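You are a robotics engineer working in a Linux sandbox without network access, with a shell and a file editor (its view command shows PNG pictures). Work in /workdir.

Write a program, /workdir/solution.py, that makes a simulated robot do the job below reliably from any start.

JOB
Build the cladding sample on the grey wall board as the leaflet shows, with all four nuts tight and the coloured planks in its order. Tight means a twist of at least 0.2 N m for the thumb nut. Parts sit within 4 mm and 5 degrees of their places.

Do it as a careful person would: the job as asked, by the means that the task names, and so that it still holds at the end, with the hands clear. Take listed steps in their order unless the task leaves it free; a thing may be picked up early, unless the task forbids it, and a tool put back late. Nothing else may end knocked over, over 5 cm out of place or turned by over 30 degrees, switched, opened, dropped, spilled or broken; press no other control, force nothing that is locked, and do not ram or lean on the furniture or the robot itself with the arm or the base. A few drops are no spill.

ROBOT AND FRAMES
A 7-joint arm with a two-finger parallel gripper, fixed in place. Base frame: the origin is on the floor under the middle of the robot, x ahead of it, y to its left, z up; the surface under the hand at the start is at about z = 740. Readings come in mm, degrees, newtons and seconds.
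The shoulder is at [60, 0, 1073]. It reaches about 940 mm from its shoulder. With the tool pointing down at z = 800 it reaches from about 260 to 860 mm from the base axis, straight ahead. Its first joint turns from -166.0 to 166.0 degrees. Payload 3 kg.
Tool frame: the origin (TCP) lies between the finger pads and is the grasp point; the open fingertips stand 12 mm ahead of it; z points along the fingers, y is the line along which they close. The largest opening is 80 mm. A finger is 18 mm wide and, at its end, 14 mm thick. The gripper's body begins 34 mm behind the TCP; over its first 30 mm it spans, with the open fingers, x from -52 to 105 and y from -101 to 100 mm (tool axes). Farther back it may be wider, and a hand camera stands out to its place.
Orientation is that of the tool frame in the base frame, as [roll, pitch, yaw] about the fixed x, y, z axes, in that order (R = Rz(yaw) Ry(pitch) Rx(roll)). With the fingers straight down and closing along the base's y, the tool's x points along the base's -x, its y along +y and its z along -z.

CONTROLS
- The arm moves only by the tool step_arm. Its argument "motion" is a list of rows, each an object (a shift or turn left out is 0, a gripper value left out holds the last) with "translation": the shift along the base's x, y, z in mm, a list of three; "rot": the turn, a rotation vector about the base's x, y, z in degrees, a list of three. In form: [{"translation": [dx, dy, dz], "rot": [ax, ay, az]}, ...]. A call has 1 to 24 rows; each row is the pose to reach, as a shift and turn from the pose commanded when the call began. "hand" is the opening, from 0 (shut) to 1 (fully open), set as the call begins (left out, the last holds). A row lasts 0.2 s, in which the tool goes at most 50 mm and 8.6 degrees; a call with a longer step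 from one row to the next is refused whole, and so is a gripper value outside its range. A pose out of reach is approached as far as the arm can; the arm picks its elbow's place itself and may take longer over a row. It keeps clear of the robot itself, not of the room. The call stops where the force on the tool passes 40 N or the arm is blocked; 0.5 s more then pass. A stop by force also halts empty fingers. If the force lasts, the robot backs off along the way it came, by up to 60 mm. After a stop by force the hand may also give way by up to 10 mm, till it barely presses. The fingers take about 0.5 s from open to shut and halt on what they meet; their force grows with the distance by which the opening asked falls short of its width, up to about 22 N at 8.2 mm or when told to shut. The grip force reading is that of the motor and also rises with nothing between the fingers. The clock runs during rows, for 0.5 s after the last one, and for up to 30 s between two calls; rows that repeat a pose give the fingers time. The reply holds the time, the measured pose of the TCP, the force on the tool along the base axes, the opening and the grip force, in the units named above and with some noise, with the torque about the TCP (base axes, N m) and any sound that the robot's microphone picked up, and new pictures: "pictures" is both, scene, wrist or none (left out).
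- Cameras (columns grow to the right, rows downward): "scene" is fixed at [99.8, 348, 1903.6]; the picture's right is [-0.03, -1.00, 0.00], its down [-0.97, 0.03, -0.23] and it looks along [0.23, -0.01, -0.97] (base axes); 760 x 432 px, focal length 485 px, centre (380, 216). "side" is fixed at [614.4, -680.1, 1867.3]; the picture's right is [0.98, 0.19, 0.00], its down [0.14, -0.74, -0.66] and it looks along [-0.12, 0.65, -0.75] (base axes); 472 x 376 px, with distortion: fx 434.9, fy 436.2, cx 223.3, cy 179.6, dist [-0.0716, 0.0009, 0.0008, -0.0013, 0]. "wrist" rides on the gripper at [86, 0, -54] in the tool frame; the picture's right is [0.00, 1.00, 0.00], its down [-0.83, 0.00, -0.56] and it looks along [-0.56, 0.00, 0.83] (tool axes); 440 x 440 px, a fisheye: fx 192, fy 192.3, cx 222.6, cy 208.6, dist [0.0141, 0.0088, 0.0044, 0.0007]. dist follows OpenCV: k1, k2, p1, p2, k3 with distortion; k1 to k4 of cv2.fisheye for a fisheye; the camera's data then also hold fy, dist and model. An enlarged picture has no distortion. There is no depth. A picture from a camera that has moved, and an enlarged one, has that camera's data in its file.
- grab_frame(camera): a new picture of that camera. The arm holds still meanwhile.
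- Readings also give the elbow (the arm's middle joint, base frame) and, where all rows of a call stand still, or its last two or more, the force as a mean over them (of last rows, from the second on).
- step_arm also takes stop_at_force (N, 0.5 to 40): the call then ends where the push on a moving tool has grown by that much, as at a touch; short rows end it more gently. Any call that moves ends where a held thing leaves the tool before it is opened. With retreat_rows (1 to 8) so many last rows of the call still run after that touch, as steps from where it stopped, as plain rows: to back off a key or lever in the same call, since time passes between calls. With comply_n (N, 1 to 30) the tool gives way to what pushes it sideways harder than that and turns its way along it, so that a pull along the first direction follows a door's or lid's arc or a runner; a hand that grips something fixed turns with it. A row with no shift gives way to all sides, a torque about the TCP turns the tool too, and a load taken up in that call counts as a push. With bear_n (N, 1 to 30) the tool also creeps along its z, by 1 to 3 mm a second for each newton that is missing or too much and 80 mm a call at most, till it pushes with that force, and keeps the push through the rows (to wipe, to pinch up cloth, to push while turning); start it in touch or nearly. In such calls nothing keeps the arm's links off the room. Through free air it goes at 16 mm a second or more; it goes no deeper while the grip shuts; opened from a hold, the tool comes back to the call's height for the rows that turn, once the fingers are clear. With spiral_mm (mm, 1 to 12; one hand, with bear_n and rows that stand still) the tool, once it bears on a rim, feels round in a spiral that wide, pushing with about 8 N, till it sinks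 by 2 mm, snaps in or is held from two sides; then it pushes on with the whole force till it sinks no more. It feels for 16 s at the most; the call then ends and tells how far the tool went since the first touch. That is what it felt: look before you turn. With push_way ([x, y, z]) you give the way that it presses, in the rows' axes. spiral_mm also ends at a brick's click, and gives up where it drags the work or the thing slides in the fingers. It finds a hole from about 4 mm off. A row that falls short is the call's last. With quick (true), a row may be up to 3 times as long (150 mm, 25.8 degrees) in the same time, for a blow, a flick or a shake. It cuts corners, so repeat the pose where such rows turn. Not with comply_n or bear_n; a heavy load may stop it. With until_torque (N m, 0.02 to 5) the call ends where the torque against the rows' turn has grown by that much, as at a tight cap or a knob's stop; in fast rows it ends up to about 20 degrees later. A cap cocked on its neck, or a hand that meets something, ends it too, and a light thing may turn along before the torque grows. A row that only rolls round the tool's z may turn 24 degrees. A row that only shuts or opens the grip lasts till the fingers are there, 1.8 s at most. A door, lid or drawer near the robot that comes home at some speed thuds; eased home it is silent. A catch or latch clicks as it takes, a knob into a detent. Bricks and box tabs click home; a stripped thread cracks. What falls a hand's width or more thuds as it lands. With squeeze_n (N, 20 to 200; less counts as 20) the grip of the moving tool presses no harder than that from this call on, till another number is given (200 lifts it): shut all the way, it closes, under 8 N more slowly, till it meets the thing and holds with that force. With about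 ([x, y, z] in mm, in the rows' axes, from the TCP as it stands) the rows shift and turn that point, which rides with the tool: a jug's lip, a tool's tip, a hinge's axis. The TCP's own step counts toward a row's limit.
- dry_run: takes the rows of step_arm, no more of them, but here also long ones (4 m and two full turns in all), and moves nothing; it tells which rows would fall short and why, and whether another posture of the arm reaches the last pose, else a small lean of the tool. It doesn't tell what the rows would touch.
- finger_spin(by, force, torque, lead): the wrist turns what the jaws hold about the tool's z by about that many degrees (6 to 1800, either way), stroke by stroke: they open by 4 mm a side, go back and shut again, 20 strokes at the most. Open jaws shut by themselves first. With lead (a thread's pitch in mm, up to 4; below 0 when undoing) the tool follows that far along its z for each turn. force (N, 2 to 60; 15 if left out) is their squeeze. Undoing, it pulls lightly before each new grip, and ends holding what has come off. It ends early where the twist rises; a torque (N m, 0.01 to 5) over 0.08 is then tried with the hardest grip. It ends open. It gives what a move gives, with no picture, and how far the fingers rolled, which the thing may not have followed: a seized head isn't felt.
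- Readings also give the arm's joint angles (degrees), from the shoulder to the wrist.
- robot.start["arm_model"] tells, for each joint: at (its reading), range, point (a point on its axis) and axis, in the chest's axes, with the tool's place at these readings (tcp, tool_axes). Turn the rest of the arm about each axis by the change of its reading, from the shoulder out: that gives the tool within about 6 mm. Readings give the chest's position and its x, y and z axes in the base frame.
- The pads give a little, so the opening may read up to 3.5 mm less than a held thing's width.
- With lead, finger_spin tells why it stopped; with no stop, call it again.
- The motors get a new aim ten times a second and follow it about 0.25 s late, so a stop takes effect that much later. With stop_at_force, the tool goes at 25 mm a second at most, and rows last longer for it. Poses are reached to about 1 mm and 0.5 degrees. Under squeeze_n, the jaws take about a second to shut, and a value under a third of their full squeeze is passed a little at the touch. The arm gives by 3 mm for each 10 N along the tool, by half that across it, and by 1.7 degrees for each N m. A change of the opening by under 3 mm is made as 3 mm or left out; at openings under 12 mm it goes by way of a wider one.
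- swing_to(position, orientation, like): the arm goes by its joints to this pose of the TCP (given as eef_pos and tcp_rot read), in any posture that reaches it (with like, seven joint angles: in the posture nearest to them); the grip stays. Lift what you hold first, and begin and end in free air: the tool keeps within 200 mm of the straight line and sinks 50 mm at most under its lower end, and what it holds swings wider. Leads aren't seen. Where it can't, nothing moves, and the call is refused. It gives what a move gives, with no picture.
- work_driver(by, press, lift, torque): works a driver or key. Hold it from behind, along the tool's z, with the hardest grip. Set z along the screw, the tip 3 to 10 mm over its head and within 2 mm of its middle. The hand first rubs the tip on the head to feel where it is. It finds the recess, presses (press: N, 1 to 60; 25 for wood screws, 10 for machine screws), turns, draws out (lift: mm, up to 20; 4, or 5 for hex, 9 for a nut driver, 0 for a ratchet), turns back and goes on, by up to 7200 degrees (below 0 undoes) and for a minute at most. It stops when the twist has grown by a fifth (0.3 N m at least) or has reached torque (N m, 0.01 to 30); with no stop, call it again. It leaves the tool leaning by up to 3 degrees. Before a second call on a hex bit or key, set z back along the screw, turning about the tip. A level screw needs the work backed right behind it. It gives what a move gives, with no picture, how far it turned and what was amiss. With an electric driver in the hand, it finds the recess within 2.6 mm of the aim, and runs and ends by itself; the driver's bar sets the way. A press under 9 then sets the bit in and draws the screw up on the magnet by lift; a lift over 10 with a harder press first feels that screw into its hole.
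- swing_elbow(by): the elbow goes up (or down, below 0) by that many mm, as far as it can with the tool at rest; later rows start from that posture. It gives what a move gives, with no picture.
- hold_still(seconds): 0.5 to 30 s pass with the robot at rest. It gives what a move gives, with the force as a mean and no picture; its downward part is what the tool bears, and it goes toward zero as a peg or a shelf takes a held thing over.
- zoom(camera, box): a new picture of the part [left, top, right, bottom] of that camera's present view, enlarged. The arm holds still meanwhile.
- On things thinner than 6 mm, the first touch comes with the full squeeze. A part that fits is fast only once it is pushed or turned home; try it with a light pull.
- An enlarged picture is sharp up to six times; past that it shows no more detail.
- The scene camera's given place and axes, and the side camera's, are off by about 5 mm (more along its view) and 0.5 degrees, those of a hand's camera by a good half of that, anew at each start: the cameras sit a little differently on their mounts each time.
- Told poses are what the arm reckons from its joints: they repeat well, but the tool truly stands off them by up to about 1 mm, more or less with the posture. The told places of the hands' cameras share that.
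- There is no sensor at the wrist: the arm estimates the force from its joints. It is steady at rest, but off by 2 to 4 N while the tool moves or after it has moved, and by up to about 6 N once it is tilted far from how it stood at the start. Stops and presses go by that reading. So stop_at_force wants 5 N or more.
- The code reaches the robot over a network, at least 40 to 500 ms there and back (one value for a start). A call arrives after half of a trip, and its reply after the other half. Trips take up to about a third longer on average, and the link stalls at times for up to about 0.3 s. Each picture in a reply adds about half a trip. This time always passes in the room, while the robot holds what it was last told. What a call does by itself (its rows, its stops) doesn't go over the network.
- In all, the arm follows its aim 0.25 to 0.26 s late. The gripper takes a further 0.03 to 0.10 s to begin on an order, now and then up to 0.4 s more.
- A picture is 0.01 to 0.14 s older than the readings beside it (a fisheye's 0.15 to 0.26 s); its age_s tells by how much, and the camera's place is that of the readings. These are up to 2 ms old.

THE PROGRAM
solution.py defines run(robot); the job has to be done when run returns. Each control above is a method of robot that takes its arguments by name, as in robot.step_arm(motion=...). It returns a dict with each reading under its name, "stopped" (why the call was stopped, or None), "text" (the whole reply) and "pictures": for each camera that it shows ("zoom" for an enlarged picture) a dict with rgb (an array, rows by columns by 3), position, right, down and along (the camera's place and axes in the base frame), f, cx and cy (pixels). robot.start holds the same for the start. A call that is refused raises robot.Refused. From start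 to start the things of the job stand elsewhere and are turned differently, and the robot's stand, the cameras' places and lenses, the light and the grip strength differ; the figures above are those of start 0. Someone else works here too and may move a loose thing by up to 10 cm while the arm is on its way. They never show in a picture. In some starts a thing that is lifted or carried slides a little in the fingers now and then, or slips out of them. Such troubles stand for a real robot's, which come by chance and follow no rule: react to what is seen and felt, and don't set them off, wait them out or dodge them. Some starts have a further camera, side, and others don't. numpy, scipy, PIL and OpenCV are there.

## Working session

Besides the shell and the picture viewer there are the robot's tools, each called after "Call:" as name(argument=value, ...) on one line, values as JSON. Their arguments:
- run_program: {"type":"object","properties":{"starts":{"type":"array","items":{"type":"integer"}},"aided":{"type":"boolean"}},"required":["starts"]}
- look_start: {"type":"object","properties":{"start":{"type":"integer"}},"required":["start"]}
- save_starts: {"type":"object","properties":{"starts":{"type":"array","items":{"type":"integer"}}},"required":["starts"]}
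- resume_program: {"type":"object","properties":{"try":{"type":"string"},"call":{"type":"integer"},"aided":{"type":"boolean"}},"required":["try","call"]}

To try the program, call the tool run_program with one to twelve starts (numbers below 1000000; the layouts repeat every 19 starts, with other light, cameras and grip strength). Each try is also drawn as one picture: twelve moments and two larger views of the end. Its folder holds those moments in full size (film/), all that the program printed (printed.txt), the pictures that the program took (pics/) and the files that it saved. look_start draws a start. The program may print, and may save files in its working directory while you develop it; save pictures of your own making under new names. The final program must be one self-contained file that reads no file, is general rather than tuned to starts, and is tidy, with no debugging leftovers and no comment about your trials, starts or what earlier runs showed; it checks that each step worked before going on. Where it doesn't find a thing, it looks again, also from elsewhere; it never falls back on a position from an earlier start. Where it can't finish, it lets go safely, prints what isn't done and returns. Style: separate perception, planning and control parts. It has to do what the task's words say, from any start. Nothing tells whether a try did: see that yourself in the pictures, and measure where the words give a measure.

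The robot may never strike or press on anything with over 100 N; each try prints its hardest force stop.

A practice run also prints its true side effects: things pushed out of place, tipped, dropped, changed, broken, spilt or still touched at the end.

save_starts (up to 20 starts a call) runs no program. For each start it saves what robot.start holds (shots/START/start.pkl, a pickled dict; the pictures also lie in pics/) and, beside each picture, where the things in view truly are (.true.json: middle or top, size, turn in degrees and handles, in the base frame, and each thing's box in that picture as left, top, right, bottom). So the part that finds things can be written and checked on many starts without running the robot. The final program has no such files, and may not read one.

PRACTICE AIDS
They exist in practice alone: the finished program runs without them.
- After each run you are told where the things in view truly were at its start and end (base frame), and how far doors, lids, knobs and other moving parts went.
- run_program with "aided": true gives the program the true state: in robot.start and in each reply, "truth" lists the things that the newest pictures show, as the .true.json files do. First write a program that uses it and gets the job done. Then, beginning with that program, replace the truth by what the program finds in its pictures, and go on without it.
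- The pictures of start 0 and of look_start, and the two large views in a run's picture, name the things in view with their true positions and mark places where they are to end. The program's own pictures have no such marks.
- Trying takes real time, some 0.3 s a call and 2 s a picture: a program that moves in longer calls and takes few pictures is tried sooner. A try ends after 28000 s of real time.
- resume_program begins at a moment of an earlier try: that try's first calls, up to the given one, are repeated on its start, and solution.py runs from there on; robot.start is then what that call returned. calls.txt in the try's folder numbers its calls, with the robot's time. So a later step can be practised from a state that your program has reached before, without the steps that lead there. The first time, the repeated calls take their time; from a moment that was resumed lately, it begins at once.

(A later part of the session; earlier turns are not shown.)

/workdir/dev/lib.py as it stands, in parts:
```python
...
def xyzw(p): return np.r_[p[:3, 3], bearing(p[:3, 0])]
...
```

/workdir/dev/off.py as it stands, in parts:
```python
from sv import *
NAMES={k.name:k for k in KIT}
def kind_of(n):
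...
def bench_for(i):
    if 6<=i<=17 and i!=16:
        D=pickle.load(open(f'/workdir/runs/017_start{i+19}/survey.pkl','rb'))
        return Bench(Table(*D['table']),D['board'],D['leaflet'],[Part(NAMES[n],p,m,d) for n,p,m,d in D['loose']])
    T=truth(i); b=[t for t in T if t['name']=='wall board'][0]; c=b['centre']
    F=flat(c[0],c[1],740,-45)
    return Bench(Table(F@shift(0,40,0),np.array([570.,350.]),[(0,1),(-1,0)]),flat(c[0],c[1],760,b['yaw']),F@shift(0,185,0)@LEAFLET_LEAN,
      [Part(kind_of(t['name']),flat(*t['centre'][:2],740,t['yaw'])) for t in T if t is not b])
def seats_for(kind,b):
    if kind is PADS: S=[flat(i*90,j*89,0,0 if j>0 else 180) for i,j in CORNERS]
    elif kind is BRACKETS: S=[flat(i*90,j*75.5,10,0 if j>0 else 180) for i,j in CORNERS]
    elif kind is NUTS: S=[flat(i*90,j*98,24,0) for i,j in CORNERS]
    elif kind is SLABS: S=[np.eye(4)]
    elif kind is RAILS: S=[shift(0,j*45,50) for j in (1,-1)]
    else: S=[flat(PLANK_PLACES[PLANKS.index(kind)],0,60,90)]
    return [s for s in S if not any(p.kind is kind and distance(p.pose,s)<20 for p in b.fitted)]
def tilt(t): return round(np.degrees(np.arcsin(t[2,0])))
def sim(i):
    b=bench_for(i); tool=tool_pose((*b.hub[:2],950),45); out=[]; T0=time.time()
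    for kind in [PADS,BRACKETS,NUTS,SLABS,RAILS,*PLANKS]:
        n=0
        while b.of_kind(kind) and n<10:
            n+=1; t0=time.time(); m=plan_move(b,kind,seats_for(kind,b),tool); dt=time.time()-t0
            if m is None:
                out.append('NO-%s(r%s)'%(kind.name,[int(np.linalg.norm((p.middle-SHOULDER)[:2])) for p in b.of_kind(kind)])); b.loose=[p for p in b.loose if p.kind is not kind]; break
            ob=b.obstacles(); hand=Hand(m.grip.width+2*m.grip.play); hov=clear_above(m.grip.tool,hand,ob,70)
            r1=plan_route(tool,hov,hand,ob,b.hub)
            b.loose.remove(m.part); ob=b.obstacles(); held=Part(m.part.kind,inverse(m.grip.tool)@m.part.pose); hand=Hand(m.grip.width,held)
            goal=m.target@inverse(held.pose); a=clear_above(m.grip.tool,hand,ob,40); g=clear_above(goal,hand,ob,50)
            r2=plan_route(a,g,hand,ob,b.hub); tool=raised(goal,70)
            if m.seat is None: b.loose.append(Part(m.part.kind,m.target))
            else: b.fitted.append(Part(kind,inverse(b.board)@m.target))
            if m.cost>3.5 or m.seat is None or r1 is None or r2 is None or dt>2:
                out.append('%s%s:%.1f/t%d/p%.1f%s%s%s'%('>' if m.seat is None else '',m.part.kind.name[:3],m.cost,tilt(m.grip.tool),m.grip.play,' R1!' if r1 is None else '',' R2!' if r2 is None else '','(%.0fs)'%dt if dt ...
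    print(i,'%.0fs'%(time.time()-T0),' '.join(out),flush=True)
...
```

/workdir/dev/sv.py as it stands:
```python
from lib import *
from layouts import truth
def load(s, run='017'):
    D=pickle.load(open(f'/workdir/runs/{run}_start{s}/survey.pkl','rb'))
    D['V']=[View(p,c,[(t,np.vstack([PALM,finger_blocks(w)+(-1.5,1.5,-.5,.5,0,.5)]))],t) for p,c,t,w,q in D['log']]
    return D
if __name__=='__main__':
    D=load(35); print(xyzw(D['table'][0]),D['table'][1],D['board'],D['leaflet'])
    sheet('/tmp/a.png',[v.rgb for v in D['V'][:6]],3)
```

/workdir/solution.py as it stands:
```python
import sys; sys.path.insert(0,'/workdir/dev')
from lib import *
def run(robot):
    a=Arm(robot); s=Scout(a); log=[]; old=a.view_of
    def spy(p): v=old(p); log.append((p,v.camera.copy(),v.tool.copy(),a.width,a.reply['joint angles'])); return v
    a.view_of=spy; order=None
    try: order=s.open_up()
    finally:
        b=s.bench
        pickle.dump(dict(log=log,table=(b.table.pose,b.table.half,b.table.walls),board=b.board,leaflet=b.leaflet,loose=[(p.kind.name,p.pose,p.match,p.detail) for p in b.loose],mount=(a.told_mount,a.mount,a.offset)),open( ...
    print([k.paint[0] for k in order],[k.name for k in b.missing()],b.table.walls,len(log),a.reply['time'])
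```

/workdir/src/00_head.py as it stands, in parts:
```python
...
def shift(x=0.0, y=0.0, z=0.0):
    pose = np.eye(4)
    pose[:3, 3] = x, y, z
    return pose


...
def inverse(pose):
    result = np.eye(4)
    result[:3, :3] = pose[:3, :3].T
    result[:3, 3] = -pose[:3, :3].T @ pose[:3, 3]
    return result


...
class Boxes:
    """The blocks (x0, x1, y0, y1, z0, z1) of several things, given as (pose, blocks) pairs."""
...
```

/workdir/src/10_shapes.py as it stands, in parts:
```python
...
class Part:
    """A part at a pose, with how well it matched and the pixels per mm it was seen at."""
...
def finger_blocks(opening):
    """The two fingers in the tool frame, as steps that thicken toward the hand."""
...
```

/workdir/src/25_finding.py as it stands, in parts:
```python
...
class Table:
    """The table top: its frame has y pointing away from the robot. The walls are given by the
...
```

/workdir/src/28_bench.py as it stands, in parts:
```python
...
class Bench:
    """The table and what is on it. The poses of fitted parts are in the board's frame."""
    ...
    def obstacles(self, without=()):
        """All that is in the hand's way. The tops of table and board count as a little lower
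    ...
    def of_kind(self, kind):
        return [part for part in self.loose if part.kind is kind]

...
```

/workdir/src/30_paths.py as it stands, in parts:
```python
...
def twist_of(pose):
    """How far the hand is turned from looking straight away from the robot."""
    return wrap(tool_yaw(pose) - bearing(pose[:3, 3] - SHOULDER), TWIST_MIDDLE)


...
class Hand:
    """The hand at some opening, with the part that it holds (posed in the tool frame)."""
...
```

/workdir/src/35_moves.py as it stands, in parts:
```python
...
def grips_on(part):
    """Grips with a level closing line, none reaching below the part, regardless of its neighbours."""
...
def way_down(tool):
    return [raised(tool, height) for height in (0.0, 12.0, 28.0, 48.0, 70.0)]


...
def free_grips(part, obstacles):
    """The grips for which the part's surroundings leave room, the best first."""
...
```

View /tmp/a.png

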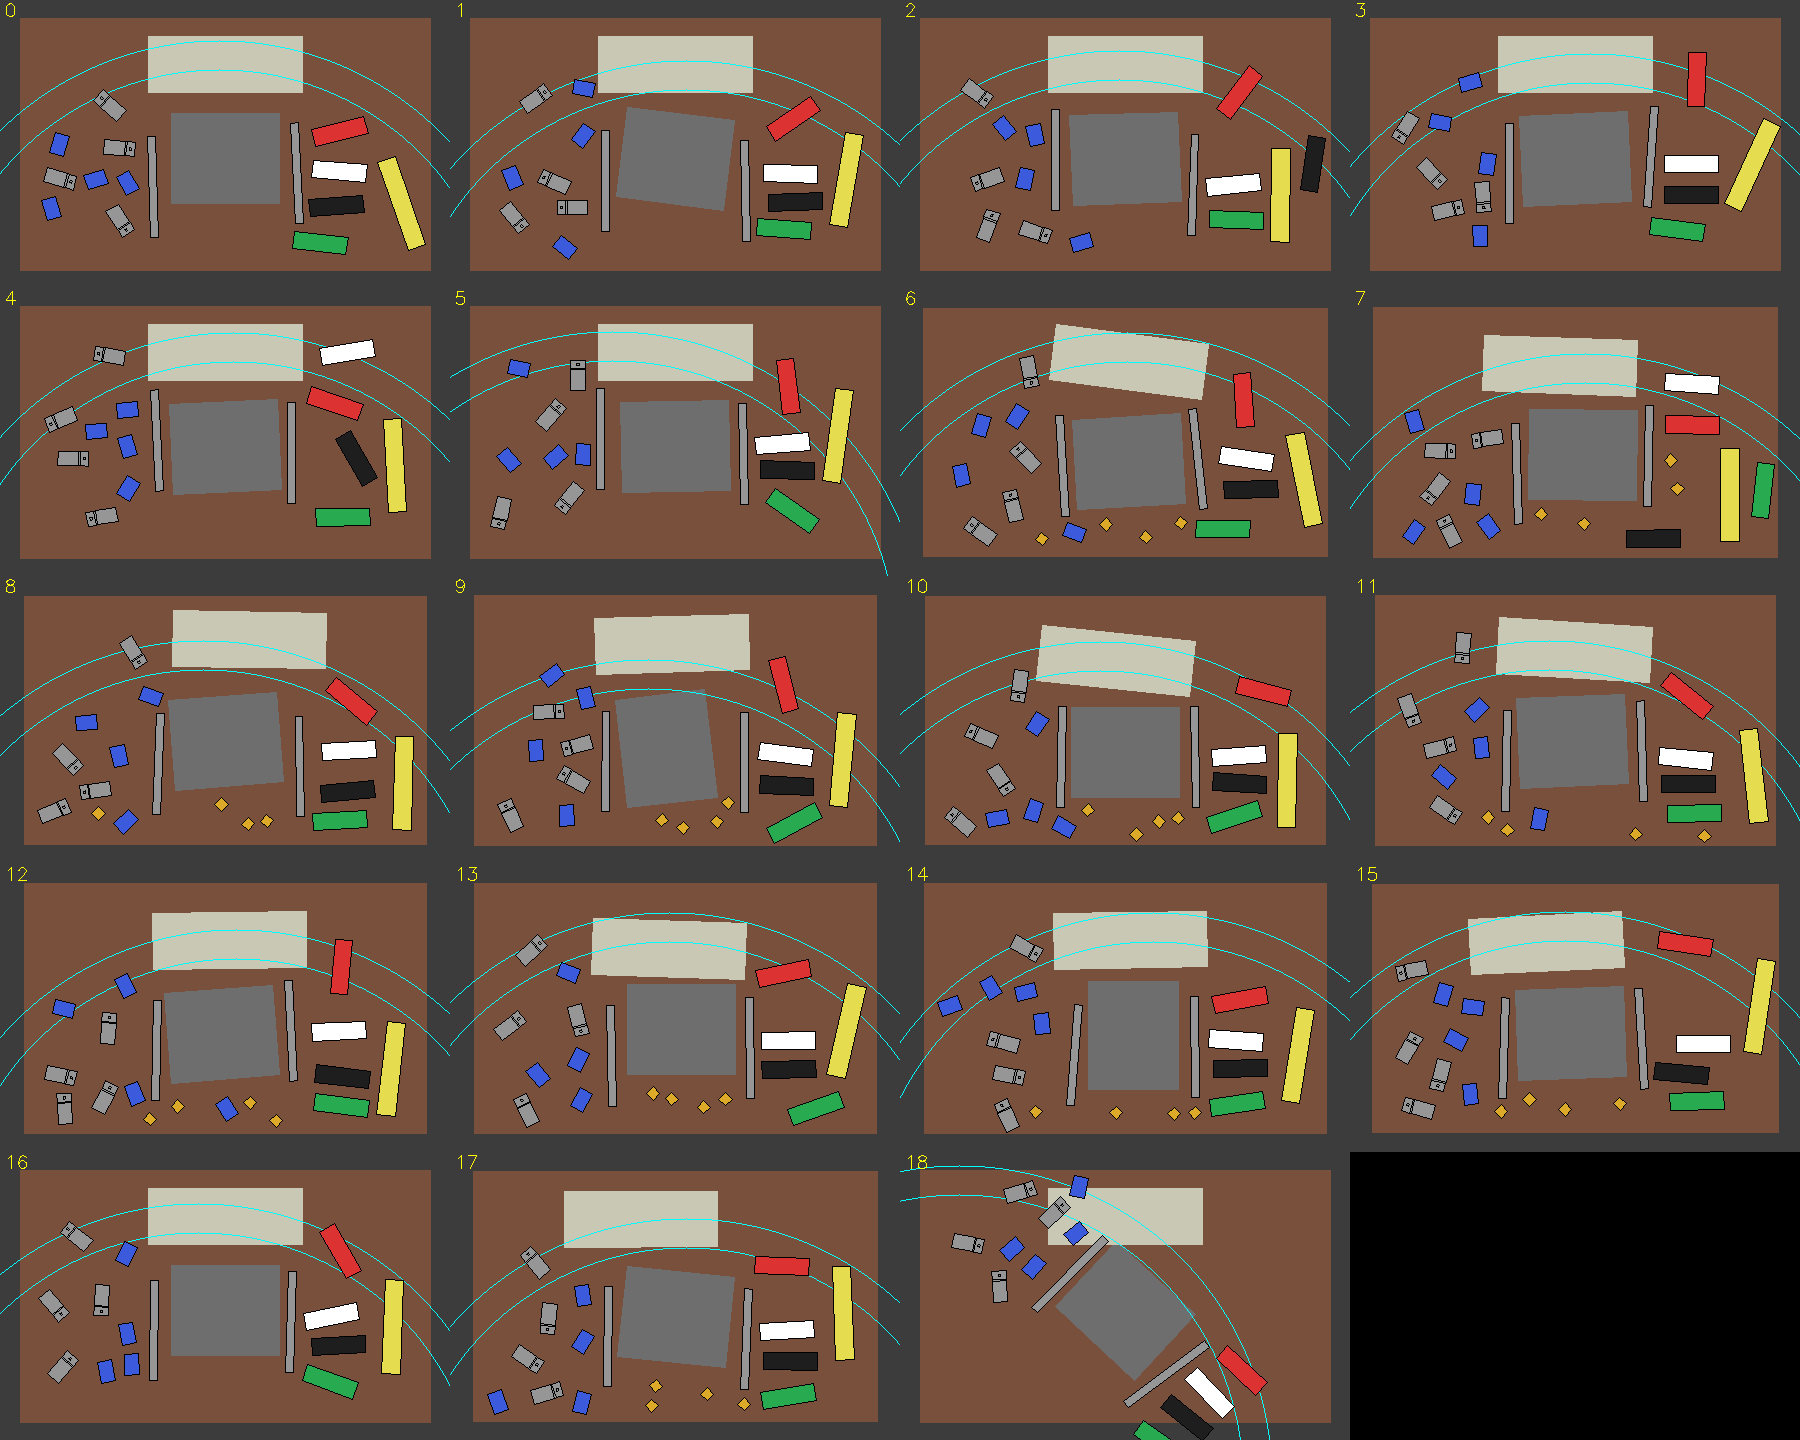

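Call:
run_program(starts=[35,37,19,20,21,22,23,24])

```text
start 35: the program ran to its end; ended at 42 s after 27 calls; force stops 0; side effects: none; picture: runs/018_start35/film.png
truly, at the start (base frame, mm): wall board middle [517.0, 349.0, 767.0], turned -45.0 degrees; thermal pad middle [227.0, 428.0, 745.0], turned -43.0 degrees; wall bracket middle [88.0, 558.0, 764.0], turned 94.0 degrees; thermal pad middle [164.0, 464.0, 745.0], turned 148.0 degrees; wall bracket middle [295.0, 613.0, 764.0], turned -48.0 degrees; thermal pad middle [280.0, 497.0, 745.0], turned -35.0 degrees; wall bracket middle [191.0, 696.0, 764.0], turned -4.0 degrees; thermal pad middle [435.0, 656.0, 745.0], turned 109.0 degrees; wall bracket middle [371.0, 788.0, 764.0], turned -174.0 degrees; insulation slab middle [814.0, -11.0, 760.0], turned 43.0 degrees; carrier rail middle [338.0, 451.0, 752.0], turned 44.0 degrees; carrier rail middle [624.0, 199.0, 752.0], turned 43.0 degrees; white plank middle [714.0, 130.0, 750.0], turned -34.0 degrees; green plank middle [584.0, 4.0, 750.0], turned -65.0 degrees; red plank middle [861.0, 240.0, 750.0], turned -105.0 degrees; black plank middle [671.0, 59.0, 750.0], turned -42.0 degrees
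truly, at the end (base frame, mm): wall board middle [517.0, 349.0, 767.0], turned -45.0 degrees; thermal pad middle [227.0, 428.0, 745.0], turned -43.0 degrees; wall bracket middle [88.0, 558.0, 764.0], turned 94.0 degrees; thermal pad middle [164.0, 464.0, 745.0], turned 148.0 degrees; wall bracket middle [295.0, 613.0, 764.0], turned -48.0 degrees; thermal pad middle [280.0, 497.0, 745.0], turned -35.0 degrees; wall bracket middle [191.0, 696.0, 764.0], turned -4.0 degrees; thermal pad middle [435.0, 656.0, 745.0], turned 109.0 degrees; wall bracket middle [371.0, 788.0, 764.0], turned -174.0 degrees; insulation slab middle [814.0, -11.0, 760.0], turned 43.0 degrees; carrier rail middle [338.0, 451.0, 752.0], turned 44.0 degrees; carrier rail middle [624.0, 199.0, 752.0], turned 43.0 degrees; white plank middle [714.0, 130.0, 750.0], turned -34.0 degrees; green plank middle [584.0, 4.0, 750.0], turned -65.0 degrees; red plank middle [861.0, 240.0, 750.0], turned -105.0 degrees; black plank middle [671.0, 59.0, 750.0], turned -42.0 degrees
['w', 'g', 'r', 'b'] [] [(0, 1), (-1, 0)] 13 41.8

start 37: the program ran to its end; ended at 46 s after 29 calls; force stops 0; side effects: none; picture: runs/018_start37/film.png
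truly, at the start (base frame, mm): wall board middle [715.0, 2.0, 767.0], turned -88.0 degrees; thermal pad middle [614.0, 346.0, 745.0], turned 87.0 degrees; wall bracket middle [516.0, 297.0, 764.0], turned 138.0 degrees; thermal pad middle [622.0, 269.0, 745.0], turned -87.0 degrees; wall bracket middle [538.0, 443.0, 764.0], turned 33.0 degrees; thermal pad middle [771.0, 251.0, 745.0], turned -95.0 degrees; wall bracket middle [742.0, 442.0, 764.0], turned 62.0 degrees; thermal pad middle [867.0, 336.0, 745.0], turned 123.0 degrees; wall bracket middle [768.0, 334.0, 764.0], turned 90.0 degrees; insulation slab middle [581.0, -494.0, 760.0], turned 159.0 degrees; carrier rail middle [678.0, 183.0, 752.0], turned 0.0 degrees; carrier rail middle [671.0, -203.0, 752.0], turned -8.0 degrees; white plank middle [720.0, -324.0, 750.0], turned -91.0 degrees; green plank middle [523.0, -327.0, 750.0], turned -81.0 degrees; red plank middle [826.0, -344.0, 750.0], turned -88.0 degrees; black plank middle [625.0, -329.0, 750.0], turned -84.0 degrees
truly, at the end (base frame, mm): wall board middle [715.0, 2.0, 767.0], turned -88.0 degrees; thermal pad middle [614.0, 346.0, 745.0], turned 87.0 degrees; wall bracket middle [516.0, 297.0, 764.0], turned 138.0 degrees; thermal pad middle [622.0, 269.0, 745.0], turned -87.0 degrees; wall bracket middle [538.0, 443.0, 764.0], turned 33.0 degrees; thermal pad middle [771.0, 251.0, 745.0], turned -95.0 degrees; wall bracket middle [742.0, 442.0, 764.0], turned 62.0 degrees; thermal pad middle [867.0, 336.0, 745.0], turned 123.0 degrees; wall bracket middle [768.0, 334.0, 764.0], turned 90.0 degrees; insulation slab middle [581.0, -494.0, 760.0], turned 159.0 degrees; carrier rail middle [678.0, 183.0, 752.0], turned 0.0 degrees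; carrier rail middle [671.0, -203.0, 752.0], turned -8.0 degrees; white plank middle [720.0, -324.0, 750.0], turned -91.0 degrees; green plank middle [523.0, -327.0, 750.0], turned -81.0 degrees; red plank middle [826.0, -344.0, 750.0], turned -88.0 degrees; black plank middle [625.0, -329.0, 750.0], turned -84.0 degrees
['w', 'g', 'r', 'b'] [] [(0, 1), (-1, 0)] 14 45.3

start 19: the program ran to its end; ended at 38 s after 27 calls; force stops 0; side effects: none; picture: runs/018_start19/film.png
truly, at the start (base frame, mm): wall board middle [455.0, 371.0, 767.0], turned -45.0 degrees; thermal pad middle [216.0, 516.0, 745.0], turned -14.0 degrees; wall bracket middle [127.0, 456.0, 764.0], turned -12.0 degrees; thermal pad middle [16.0, 616.0, 745.0], turned 151.0 degrees; wall bracket middle [333.0, 703.0, 764.0], turned -177.0 degrees; thermal pad middle [158.0, 725.0, 745.0], turned 119.0 degrees; wall bracket middle [91.0, 656.0, 764.0], turned 29.0 degrees; thermal pad middle [160.0, 585.0, 745.0], turned -117.0 degrees; wall bracket middle [268.0, 600.0, 764.0], turned 40.0 degrees; insulation slab middle [714.0, -63.0, 760.0], turned -116.0 degrees; carrier rail middle [257.0, 458.0, 752.0], turned 47.0 degrees; carrier rail middle [567.0, 203.0, 752.0], turned 48.0 degrees; white plank middle [655.0, 123.0, 750.0], turned -50.0 degrees; green plank middle [476.0, 20.0, 750.0], turned -52.0 degrees; red plank middle [734.0, 201.0, 750.0], turned 149.0 degrees; black plank middle [580.0, 60.0, 750.0], turned -41.0 degrees
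truly, at the end (base frame, mm): wall board middle [455.0, 371.0, 767.0], turned -45.0 degrees; thermal pad middle [216.0, 516.0, 745.0], turned -14.0 degrees; wall bracket middle [127.0, 456.0, 764.0], turned -12.0 degrees; thermal pad middle [16.0, 616.0, 745.0], turned 151.0 degrees; wall bracket middle [333.0, 703.0, 764.0], turned -177.0 degrees; thermal pad middle [158.0, 725.0, 745.0], turned 119.0 degrees; wall bracket middle [91.0, 656.0, 764.0], turned 29.0 degrees; thermal pad middle [160.0, 585.0, 745.0], turned -117.0 degrees; wall bracket middle [268.0, 600.0, 764.0], turned 40.0 degrees; insulation slab middle [714.0, -63.0, 760.0], turned -116.0 degrees; carrier rail middle [257.0, 458.0, 752.0], turned 47.0 degrees; carrier rail middle [567.0, 203.0, 752.0], turned 48.0 degrees; white plank middle [655.0, 123.0, 750.0], turned -50.0 degrees; green plank middle [476.0, 20.0, 750.0], turned -52.0 degrees; red plank middle [734.0, 201.0, 750.0], turned 149.0 degrees; black plank middle [580.0, 60.0, 750.0], turned -41.0 degrees
['w', 'g', 'r', 'b'] [] [(0, 1), (-1, 0)] 13 38.0

start 20: the program ran to its end; ended at 38 s after 27 calls; force stops 0; side effects: none; picture: runs/018_start20/film.png
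truly, at the start (base frame, mm): wall board middle [460.0, 444.0, 767.0], turned -52.0 degrees; thermal pad middle [324.0, 671.0, 745.0], turned -81.0 degrees; wall bracket middle [29.0, 645.0, 764.0], turned -6.0 degrees; thermal pad middle [69.0, 486.0, 745.0], turned 6.0 degrees; wall bracket middle [163.0, 551.0, 764.0], turned -135.0 degrees; thermal pad middle [103.0, 727.0, 745.0], turned 157.0 degrees; wall bracket middle [177.0, 637.0, 764.0], turned -158.0 degrees; thermal pad middle [418.0, 763.0, 745.0], turned -145.0 degrees; wall bracket middle [304.0, 837.0, 764.0], turned 81.0 degrees; insulation slab middle [754.0, 66.0, 760.0], turned 35.0 degrees; carrier rail middle [279.0, 538.0, 752.0], turned 45.0 degrees; carrier rail middle [535.0, 244.0, 752.0], turned 46.0 degrees; white plank middle [657.0, 189.0, 750.0], turned -47.0 degrees; green plank middle [535.0, 94.0, 750.0], turned -49.0 degrees; red plank middle [770.0, 291.0, 750.0], turned -11.0 degrees; black plank middle [611.0, 124.0, 750.0], turned -43.0 degrees
truly, at the end (base frame, mm): wall board middle [460.0, 444.0, 767.0], turned -52.0 degrees; thermal pad middle [324.0, 671.0, 745.0], turned -81.0 degrees; wall bracket middle [29.0, 645.0, 764.0], turned -6.0 degrees; thermal pad middle [69.0, 486.0, 745.0], turned 6.0 degrees; wall bracket middle [163.0, 551.0, 764.0], turned -135.0 degrees; thermal pad middle [103.0, 727.0, 745.0], turned 157.0 degrees; wall bracket middle [177.0, 637.0, 764.0], turned -158.0 degrees; thermal pad middle [418.0, 763.0, 745.0], turned -145.0 degrees; wall bracket middle [304.0, 837.0, 764.0], turned 81.0 degrees; insulation slab middle [754.0, 66.0, 760.0], turned 35.0 degrees; carrier rail middle [279.0, 538.0, 752.0], turned 45.0 degrees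; carrier rail middle [535.0, 244.0, 752.0], turned 46.0 degrees; white plank middle [657.0, 189.0, 750.0], turned -47.0 degrees; green plank middle [535.0, 94.0, 750.0], turned -49.0 degrees; red plank middle [770.0, 291.0, 750.0], turned -11.0 degrees; black plank middle [611.0, 124.0, 750.0], turned -43.0 degrees
['w', 'g', 'r', 'b'] [] [(0, 1), (-1, 0)] 13 38.2

start 21: the program ran to its end; ended at 39 s after 29 calls; force stops 0; side effects: none; picture: runs/018_start21/film.png
truly, at the start (base frame, mm): wall board middle [474.0, 389.0, 767.0], turned -43.0 degrees; thermal pad middle [224.0, 311.0, 745.0], turned -119.0 degrees; wall bracket middle [73.0, 527.0, 764.0], turned 115.0 degrees; thermal pad middle [237.0, 546.0, 745.0], turned -57.0 degrees; wall bracket middle [311.0, 809.0, 764.0], turned 8.0 degrees; thermal pad middle [344.0, 614.0, 745.0], turned 147.0 degrees; wall bracket middle [153.0, 422.0, 764.0], turned 27.0 degrees; thermal pad middle [297.0, 687.0, 745.0], turned 173.0 degrees; wall bracket middle [162.0, 620.0, 764.0], turned -116.0 degrees; insulation slab middle [707.0, 13.0, 760.0], turned 44.0 degrees; carrier rail middle [335.0, 524.0, 752.0], turned 45.0 degrees; carrier rail middle [556.0, 205.0, 752.0], turned 43.0 degrees; white plank middle [636.0, 126.0, 750.0], turned -39.0 degrees; green plank middle [572.0, 51.0, 750.0], turned -47.0 degrees; red plank middle [829.0, 295.0, 750.0], turned 8.0 degrees; black plank middle [832.0, 11.0, 750.0], turned -144.0 degrees
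truly, at the end (base frame, mm): wall board middle [474.0, 389.0, 767.0], turned -43.0 degrees; thermal pad middle [224.0, 311.0, 745.0], turned -119.0 degrees; wall bracket middle [73.0, 527.0, 764.0], turned 115.0 degrees; thermal pad middle [237.0, 546.0, 745.0], turned -57.0 degrees; wall bracket middle [311.0, 809.0, 764.0], turned 8.0 degrees; thermal pad middle [344.0, 614.0, 745.0], turned 147.0 degrees; wall bracket middle [153.0, 422.0, 764.0], turned 27.0 degrees; thermal pad middle [297.0, 687.0, 745.0], turned 173.0 degrees; wall bracket middle [162.0, 620.0, 764.0], turned -116.0 degrees; insulation slab middle [707.0, 13.0, 760.0], turned 44.0 degrees; carrier rail middle [335.0, 524.0, 752.0], turned 45.0 degrees; carrier rail middle [556.0, 205.0, 752.0], turned 43.0 degrees; white plank middle [636.0, 126.0, 750.0], turned -39.0 degrees; green plank middle [572.0, 51.0, 750.0], turned -47.0 degrees; red plank middle [829.0, 295.0, 750.0], turned 8.0 degrees; black plank middle [832.0, 11.0, 750.0], turned -144.0 degrees
['w', 'g', 'r', 'b'] [] [(0, 1), (-1, 0)] 14 38.4

start 22: the program ran to its end; ended at 37 s after 27 calls; force stops 0; side effects: none; picture: runs/018_start22/film.png
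truly, at the start (base frame, mm): wall board middle [438.0, 436.0, 767.0], turned -42.0 degrees; thermal pad middle [99.0, 471.0, 745.0], turned -44.0 degrees; wall bracket middle [87.0, 586.0, 764.0], turned 58.0 degrees; thermal pad middle [381.0, 793.0, 745.0], turned -120.0 degrees; wall bracket middle [165.0, 831.0, 764.0], turned -78.0 degrees; thermal pad middle [255.0, 599.0, 745.0], turned -53.0 degrees; wall bracket middle [182.0, 543.0, 764.0], turned -41.0 degrees; thermal pad middle [244.0, 773.0, 745.0], turned 35.0 degrees; wall bracket middle [127.0, 689.0, 764.0], turned 0.0 degrees; insulation slab middle [774.0, 76.0, 760.0], turned -160.0 degrees; carrier rail middle [279.0, 538.0, 752.0], turned 45.0 degrees; carrier rail middle [590.0, 293.0, 752.0], turned 41.0 degrees; white plank middle [656.0, 197.0, 750.0], turned -45.0 degrees; green plank middle [499.0, 98.0, 750.0], turned -53.0 degrees; red plank middle [832.0, 354.0, 750.0], turned -137.0 degrees; black plank middle [595.0, 137.0, 750.0], turned -45.0 degrees
truly, at the end (base frame, mm): wall board middle [438.0, 436.0, 767.0], turned -42.0 degrees; thermal pad middle [99.0, 471.0, 745.0], turned -44.0 degrees; wall bracket middle [87.0, 586.0, 764.0], turned 58.0 degrees; thermal pad middle [381.0, 793.0, 745.0], turned -120.0 degrees; wall bracket middle [165.0, 831.0, 764.0], turned -78.0 degrees; thermal pad middle [255.0, 599.0, 745.0], turned -53.0 degrees; wall bracket middle [182.0, 543.0, 764.0], turned -41.0 degrees; thermal pad middle [244.0, 773.0, 745.0], turned 35.0 degrees; wall bracket middle [127.0, 689.0, 764.0], turned 0.0 degrees; insulation slab middle [774.0, 76.0, 760.0], turned -160.0 degrees; carrier rail middle [279.0, 538.0, 752.0], turned 45.0 degrees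; carrier rail middle [590.0, 293.0, 752.0], turned 41.0 degrees; white plank middle [656.0, 197.0, 750.0], turned -45.0 degrees; green plank middle [499.0, 98.0, 750.0], turned -53.0 degrees; red plank middle [832.0, 354.0, 750.0], turned -137.0 degrees; black plank middle [595.0, 137.0, 750.0], turned -45.0 degrees
['w', 'g', 'r', 'b'] [] [(0, 1), (-1, 0)] 13 36.8

start 23: the program ran to its end; ended at 40 s after 27 calls; force stops 0; side effects: none; picture: runs/018_start23/film.png
truly, at the start (base frame, mm): wall board middle [436.0, 406.0, 767.0], turned -42.0 degrees; thermal pad middle [164.0, 515.0, 745.0], turned 103.0 degrees; wall bracket middle [56.0, 511.0, 764.0], turned -125.0 degrees; thermal pad middle [244.0, 600.0, 745.0], turned 151.0 degrees; wall bracket middle [114.0, 682.0, 764.0], turned 44.0 degrees; thermal pad middle [316.0, 671.0, 745.0], turned 50.0 degrees; wall bracket middle [167.0, 783.0, 764.0], turned -112.0 degrees; thermal pad middle [213.0, 691.0, 745.0], turned 49.0 degrees; wall bracket middle [387.0, 813.0, 764.0], turned -145.0 degrees; insulation slab middle [732.0, 36.0, 760.0], turned -132.0 degrees; carrier rail middle [314.0, 553.0, 752.0], turned 48.0 degrees; carrier rail middle [554.0, 264.0, 752.0], turned 45.0 degrees; white plank middle [861.0, 352.0, 750.0], turned -35.0 degrees; green plank middle [529.0, 37.0, 750.0], turned -44.0 degrees; red plank middle [735.0, 276.0, 750.0], turned -64.0 degrees; black plank middle [671.0, 126.0, 750.0], turned -105.0 degrees
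truly, at the end (base frame, mm): wall board middle [436.0, 406.0, 767.0], turned -42.0 degrees; thermal pad middle [164.0, 515.0, 745.0], turned 103.0 degrees; wall bracket middle [56.0, 511.0, 764.0], turned -125.0 degrees; thermal pad middle [244.0, 600.0, 745.0], turned 151.0 degrees; wall bracket middle [114.0, 682.0, 764.0], turned 44.0 degrees; thermal pad middle [316.0, 671.0, 745.0], turned 50.0 degrees; wall bracket middle [167.0, 783.0, 764.0], turned -112.0 degrees; thermal pad middle [213.0, 691.0, 745.0], turned 49.0 degrees; wall bracket middle [387.0, 813.0, 764.0], turned -145.0 degrees; insulation slab middle [732.0, 36.0, 760.0], turned -132.0 degrees; carrier rail middle [314.0, 553.0, 752.0], turned 48.0 degrees; carrier rail middle [554.0, 264.0, 752.0], turned 45.0 degrees; white plank middle [861.0, 352.0, 750.0], turned -35.0 degrees; green plank middle [529.0, 37.0, 750.0], turned -44.0 degrees; red plank middle [735.0, 276.0, 750.0], turned -64.0 degrees; black plank middle [671.0, 126.0, 750.0], turned -105.0 degrees
['w', 'g', 'r', 'b'] [] [(0, 1), (-1, 0)] 13 39.5

start 24: the program ran to its end; ended at 43 s after 27 calls; force stops 0; side effects: none; picture: runs/018_start24/film.png
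truly, at the start (base frame, mm): wall board middle [573.0, 264.0, 767.0], turned -44.0 degrees; thermal pad middle [220.0, 565.0, 745.0], turned -5.0 degrees; wall bracket middle [264.0, 372.0, 764.0], turned -84.0 degrees; thermal pad middle [318.0, 480.0, 745.0], turned 86.0 degrees; wall bracket middle [100.0, 476.0, 764.0], turned -57.0 degrees; thermal pad middle [377.0, 430.0, 745.0], turned -47.0 degrees; wall bracket middle [522.0, 596.0, 764.0], turned 135.0 degrees; thermal pad middle [420.0, 726.0, 745.0], turned 34.0 degrees; wall bracket middle [392.0, 571.0, 764.0], turned 94.0 degrees; insulation slab middle [914.0, -33.0, 760.0], turned 37.0 degrees; carrier rail middle [442.0, 426.0, 752.0], turned 45.0 degrees; carrier rail middle [692.0, 117.0, 752.0], turned 46.0 degrees; white plank middle [789.0, 60.0, 750.0], turned -40.0 degrees; green plank middle [677.0, -92.0, 750.0], turned -81.0 degrees; red plank middle [913.0, 161.0, 750.0], turned -128.0 degrees; black plank middle [747.0, -2.0, 750.0], turned -47.0 degrees
truly, at the end (base frame, mm): wall board middle [573.0, 264.0, 767.0], turned -44.0 degrees; thermal pad middle [220.0, 565.0, 745.0], turned -5.0 degrees; wall bracket middle [264.0, 372.0, 764.0], turned -84.0 degrees; thermal pad middle [318.0, 480.0, 745.0], turned 86.0 degrees; wall bracket middle [100.0, 476.0, 764.0], turned -57.0 degrees; thermal pad middle [377.0, 430.0, 745.0], turned -47.0 degrees; wall bracket middle [522.0, 596.0, 764.0], turned 135.0 degrees; thermal pad middle [420.0, 726.0, 745.0], turned 34.0 degrees; wall bracket middle [392.0, 571.0, 764.0], turned 94.0 degrees; insulation slab middle [914.0, -33.0, 760.0], turned 37.0 degrees; carrier rail middle [442.0, 426.0, 752.0], turned 45.0 degrees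; carrier rail middle [692.0, 117.0, 752.0], turned 46.0 degrees; white plank middle [789.0, 60.0, 750.0], turned -40.0 degrees; green plank middle [677.0, -92.0, 750.0], turned -81.0 degrees; red plank middle [913.0, 161.0, 750.0], turned -128.0 degrees; black plank middle [747.0, -2.0, 750.0], turned -47.0 degrees
['w', 'g', 'r', 'b'] [] [(0, 1), (-1, 0)] 13 42.4
```

```bash
cd /workdir; python3 - <<'E'
p='dev/off.py'; s=open(p).read()
a=s.index('    if 6<=i<=17'); b=s.index('def seats_for')
s=s[:a]+'''    D=pickle.load(open(sorted(glob.glob(f'/workdir/runs/01[78]_start{i+19}/survey.pkl'))[-1],'rb'))
    return Bench(Table(*D['table']),D['board'],D['leaflet'],[Part(NAMES[n],p,m,d) for n,p,m,d in D['loose']])
'''+s[b:]
s=s.replace('from sv import *','from sv import *\nimport glob')
open(p,'w').write(s)
E
grep -l "drag\|bear_n" runs/*/solution.py; cat > dev/t8.py <<'E'
from off import *
for i in (6,7,10,12):
    b=bench_for(i)
    for kind in (PADS,BRACKETS,NUTS,SLABS):
        for s in seats_for(kind,b): b.fitted.append(Part(kind,s if kind is not NUTS else shift(z=-10)@s))
        b.loose=[p for p in b.loose if p.kind is not kind]
    for p in b.of_kind(RAILS):
        ob=b.obstacles(without=[p]); print(i,xyzw(inverse(b.board)@p.pose),len(free_grips(p,ob)))
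        if not free_grips(p,ob):
          for g in grips_on(p):
            if tilt(g.tool)==0 and abs(twist_of(g.tool))<90:
                H=Hand(g.width+4); W=way_down(g.tool)
                print('   ',xyzw(inverse(b.board)@g.tool)[:3],'fingers %.1f'%Boxes([(w,finger_blocks(g.width+4)) for w in W]).gap(ob),'body',[round(Boxes([(w,k[None]) for w in W]).gap(ob),1) for k in HAND_BODY])
E
python3 dev/t8.py
```

```text
runs/010_start18/solution.py
6 [-184.52   -0.59  -20.     89.85] 10
6 [191.54  -4.79 -20.    92.55] 4
7 [-183.22  -54.71  -20.     92.89] 11
7 [180.02   0.15 -20.    89.58] 4
10 [-178.64  -11.96  -20.     88.33] 4
10 [193.46 -13.11 -20.    90.54] 3
12 [-186.15  -31.34  -20.     84.63] 9
12 [191.32  -4.7  -20.    88.38] 4
```

```bash
cd /workdir; cat runs/010_start18/solution.py | head -50; cat runs/010_start18/printed.txt | cut -c1-220 | head -30; sed -i 's/else: b.fitted.append(Part(kind,inverse(b.board)@m.target))/else: b.fitted.append(Part(kind,shift(z=-10*(kind is NUTS))@inverse(b.board)@m.target))/' dev/off.py
cat > dev/all.sh <<'E'
cd /workdir; python3 dev/off.py 0 1 2 3 4 5 6 7 8 9 > /tmp/o1 2>&1 & python3 dev/off.py 10 11 12 13 14 15 16 17 18 > /tmp/o2 2>&1; wait; cat /tmp/o1 /tmp/o2
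E
bash dev/all.sh
```

```text
import sys; sys.path.insert(0,'/workdir/dev')
from ex import *
def run(robot):
    a=Arm(robot); O=np.array([60,0,0.])
    def rep(n): print(n,a.p,a.last['tcp_rot'],a.last['joint angles'],a.last['contact_force'],a.last['stopped'])
    def drag(c,top,near,tilt,dist):
        c=np.array([*c,0.])-O; r=np.linalg.norm(c); e=c/r; az=np.degrees(np.arctan2(e[1],e[0]))
        R=Ro.from_rotvec(np.cross(e,[0,0,1])*tilt,degrees=True).as_matrix()@down(az+180)
        t=np.radians(tilt); h=12*np.cos(t)+9*np.sin(t); f=12*np.sin(t)-9*np.cos(t)
        P=lambda rr,z: O+e*rr+[0,0,z]
        a.go(P(600,900),down(az+90)); a.go(P(700,900),down(az+180),hand=0); rep('hub')
        a.go(P(r-near-f-20,850),R); a.go(P(r-near-f,top+h+10),hold=3); rep('over'); a.shot(f'd{top}a')
        a.go(P(r-near-f,top+h-6),step=2,stop_at_force=5); rep('touch')
        a.go(a.p-[0,0,1.5],hold=3); rep('press')
        r=a.go(a.p-e*dist,step=8,hold=1); rep('dragged'); a.shot(f'd{top}b')
        a.go(a.p+[0,0,100]); a.go(P(700,900),down(az+180)); a.go(P(600,900),down(az+90))
    a.go([600,0,1000],down(0))
    P=np.array([715,2])+Rz(-88)[:2,:2]@[-328,164]
    drag(P,750,8,30,100)
    a.go([650,0,950],down(45))
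    P=np.array([715,2])+Rz(-88)[:2,:2]@[350,99]
    drag(P,760,5,20,25)
hub [706.6 269.  899.7] [179.9, 0.2, 22.6] [-2.5, 42.1, 31.3, 89.0, -24.9, 56.2, -166.2] [1.9, 0.3, 0.1] None
over [862.2 333.8 774.3] [-179.9, -30.3, 22.4] [11.2, 80.3, 22.9, 45.5, -35.1, 28.1, -165.9] [0.0, -2.2, -1.1] None
STOP stopped in row 8: the force on the tool changed by as much as was asked; the commanded pose now lies on the row's line, as far along as the tool got
touch [863.  333.4 767.6] [-179.8, -30.2, 22.3] [11.6, 82.1, 23.1, 43.1, -34.7, 28.7, -166.8] [1.2, -0.9, -0.7] stopped in row 8: the force on the tool changed by as much as was asked; the commanded pose now lies on the 
press [862.5 333.8 767.5] [-179.8, -30.1, 22.4] [11.6, 82.0, 23.1, 43.2, -34.6, 28.8, -166.8] [0.9, -1.3, 1.2] None
dragged [770.4 295.3 765.4] [-179.9, -30.3, 22.3] [8.8, 58.8, 12.1, 86.3, -44.5, 7.3, -147.1] [1.3, -1.4, -2.7] None
hub [ 698.3 -287.1  900.1] [179.8, 0.2, -24.5] [-37.0, 38.4, 15.6, 89.8, -12.3, 53.6, -172.7] [0.4, -0.3, -1.5] None
over [ 825.7 -343.5  783.9] [-179.9, -20.0, -24.1] [-31.4, 70.8, 12.4, 55.1, -17.1, 35.4, -173.0] [0.3, 0.5, 0.0] None
STOP stopped in row 8: the force on the tool changed by as much as was asked; the commanded pose now lies on the row's line, as far along as the tool got
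touch [ 825.7 -344.1  775.4] [-179.9, -20.0, -24.1] [-31.3, 72.2, 12.4, 53.8, -17.1, 35.3, -173.1] [1.7, 1.4, 1.0] stopped in row 8: the force on the tool changed by as much as was asked; the commanded pose now lies on t
press [ 825.8 -344.2  775.3] [-179.9, -20.1, -24.1] [-31.3, 72.3, 12.4, 53.7, -17.1, 35.3, -173.1] [0.8, 1.7, 3.8] None
dragged [ 803.4 -334.1  775. ] [-179.9, -20.2, -24.1] [-32.6, 65.3, 11.8, 67.1, -18.4, 28.9, -170.9] [1.3, -0.2, 4.1] None
0 2s >bra:0.4/t0/p6.0 pad:4.3/t-12/p6.0
1 2s NO-pad(r[841]) NO-bracket(r[869])
2 2s bra:3.9/t-12/p6.0 >red:4.6/t24/p6.0 bla:3.8/t0/p6.0
3 1s pad:6.9/t24/p6.0 NO-bracket(r[839]) red:6.7/t-12/p6.0
4 2s NO-bracket(r[873]) rai:3.7/t12/p6.0 NO-rail(r[557]) NO-white plank(r[872])
5 3s pad:3.5/t12/p6.0 >bra:11.1/t-12/p6.0 NO-bracket(r[754]) NO-slab(r[856]) gre:3.6/t0/p6.0 >red:7.5/t33/p6.0 R1! R2!
6 2s >bra:7.1/t42/p5.3
7 2s pad:3.7/t12/p6.0 rai:4.1/t0/p2.9 NO-white plank(r[840])
8 2s NO-bracket(r[859]) NO-red plank(r[813])
9 2s NO-pad(r[868]) >bra:9.4/t-12/p6.0 gre:3.8/t0/p6.0 >red:8.2/t33/p6.0 R1! R2! red:3.7/t0/p6.0
10 2s NO-bracket(r[535]) rai:3.9/t0/p3.2 NO-red plank(r[857])
11 2s >bra:8.2/t0/p6.0 NO-bracket(r[883]) NO-red plank(r[810])
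12 2s pad:4.6/t-12/p6.0 >bra:8.2/t0/p6.0 gre:3.5/t0/p6.0 red:4.9/t-12/p6.0
13 2s >pad:6.2/t33/p6.0 NO-bracket(r[855]) red:3.8/t0/p6.0
14 2s NO-pad(r[831]) NO-bracket(r[846]) gre:3.6/t0/p6.0
15 2s NO-bracket(r[823]) >bla:1.2/t0/p6.0 NO-red plank(r[846])
16 2s bra:4.1/t-12/p6.0 NO-bracket(r[846]) >red:4.9/t-12/p6.0
17 2s NO-pad(r[634]) NO-bracket(r[855]) red:4.4/t0/p6.0
18 2s >bra:1.1/t12/p6.0 >pad:6.4/t24/p6.0 >bra:11.0/t-12/p6.0 NO-red plank(r[838])
```

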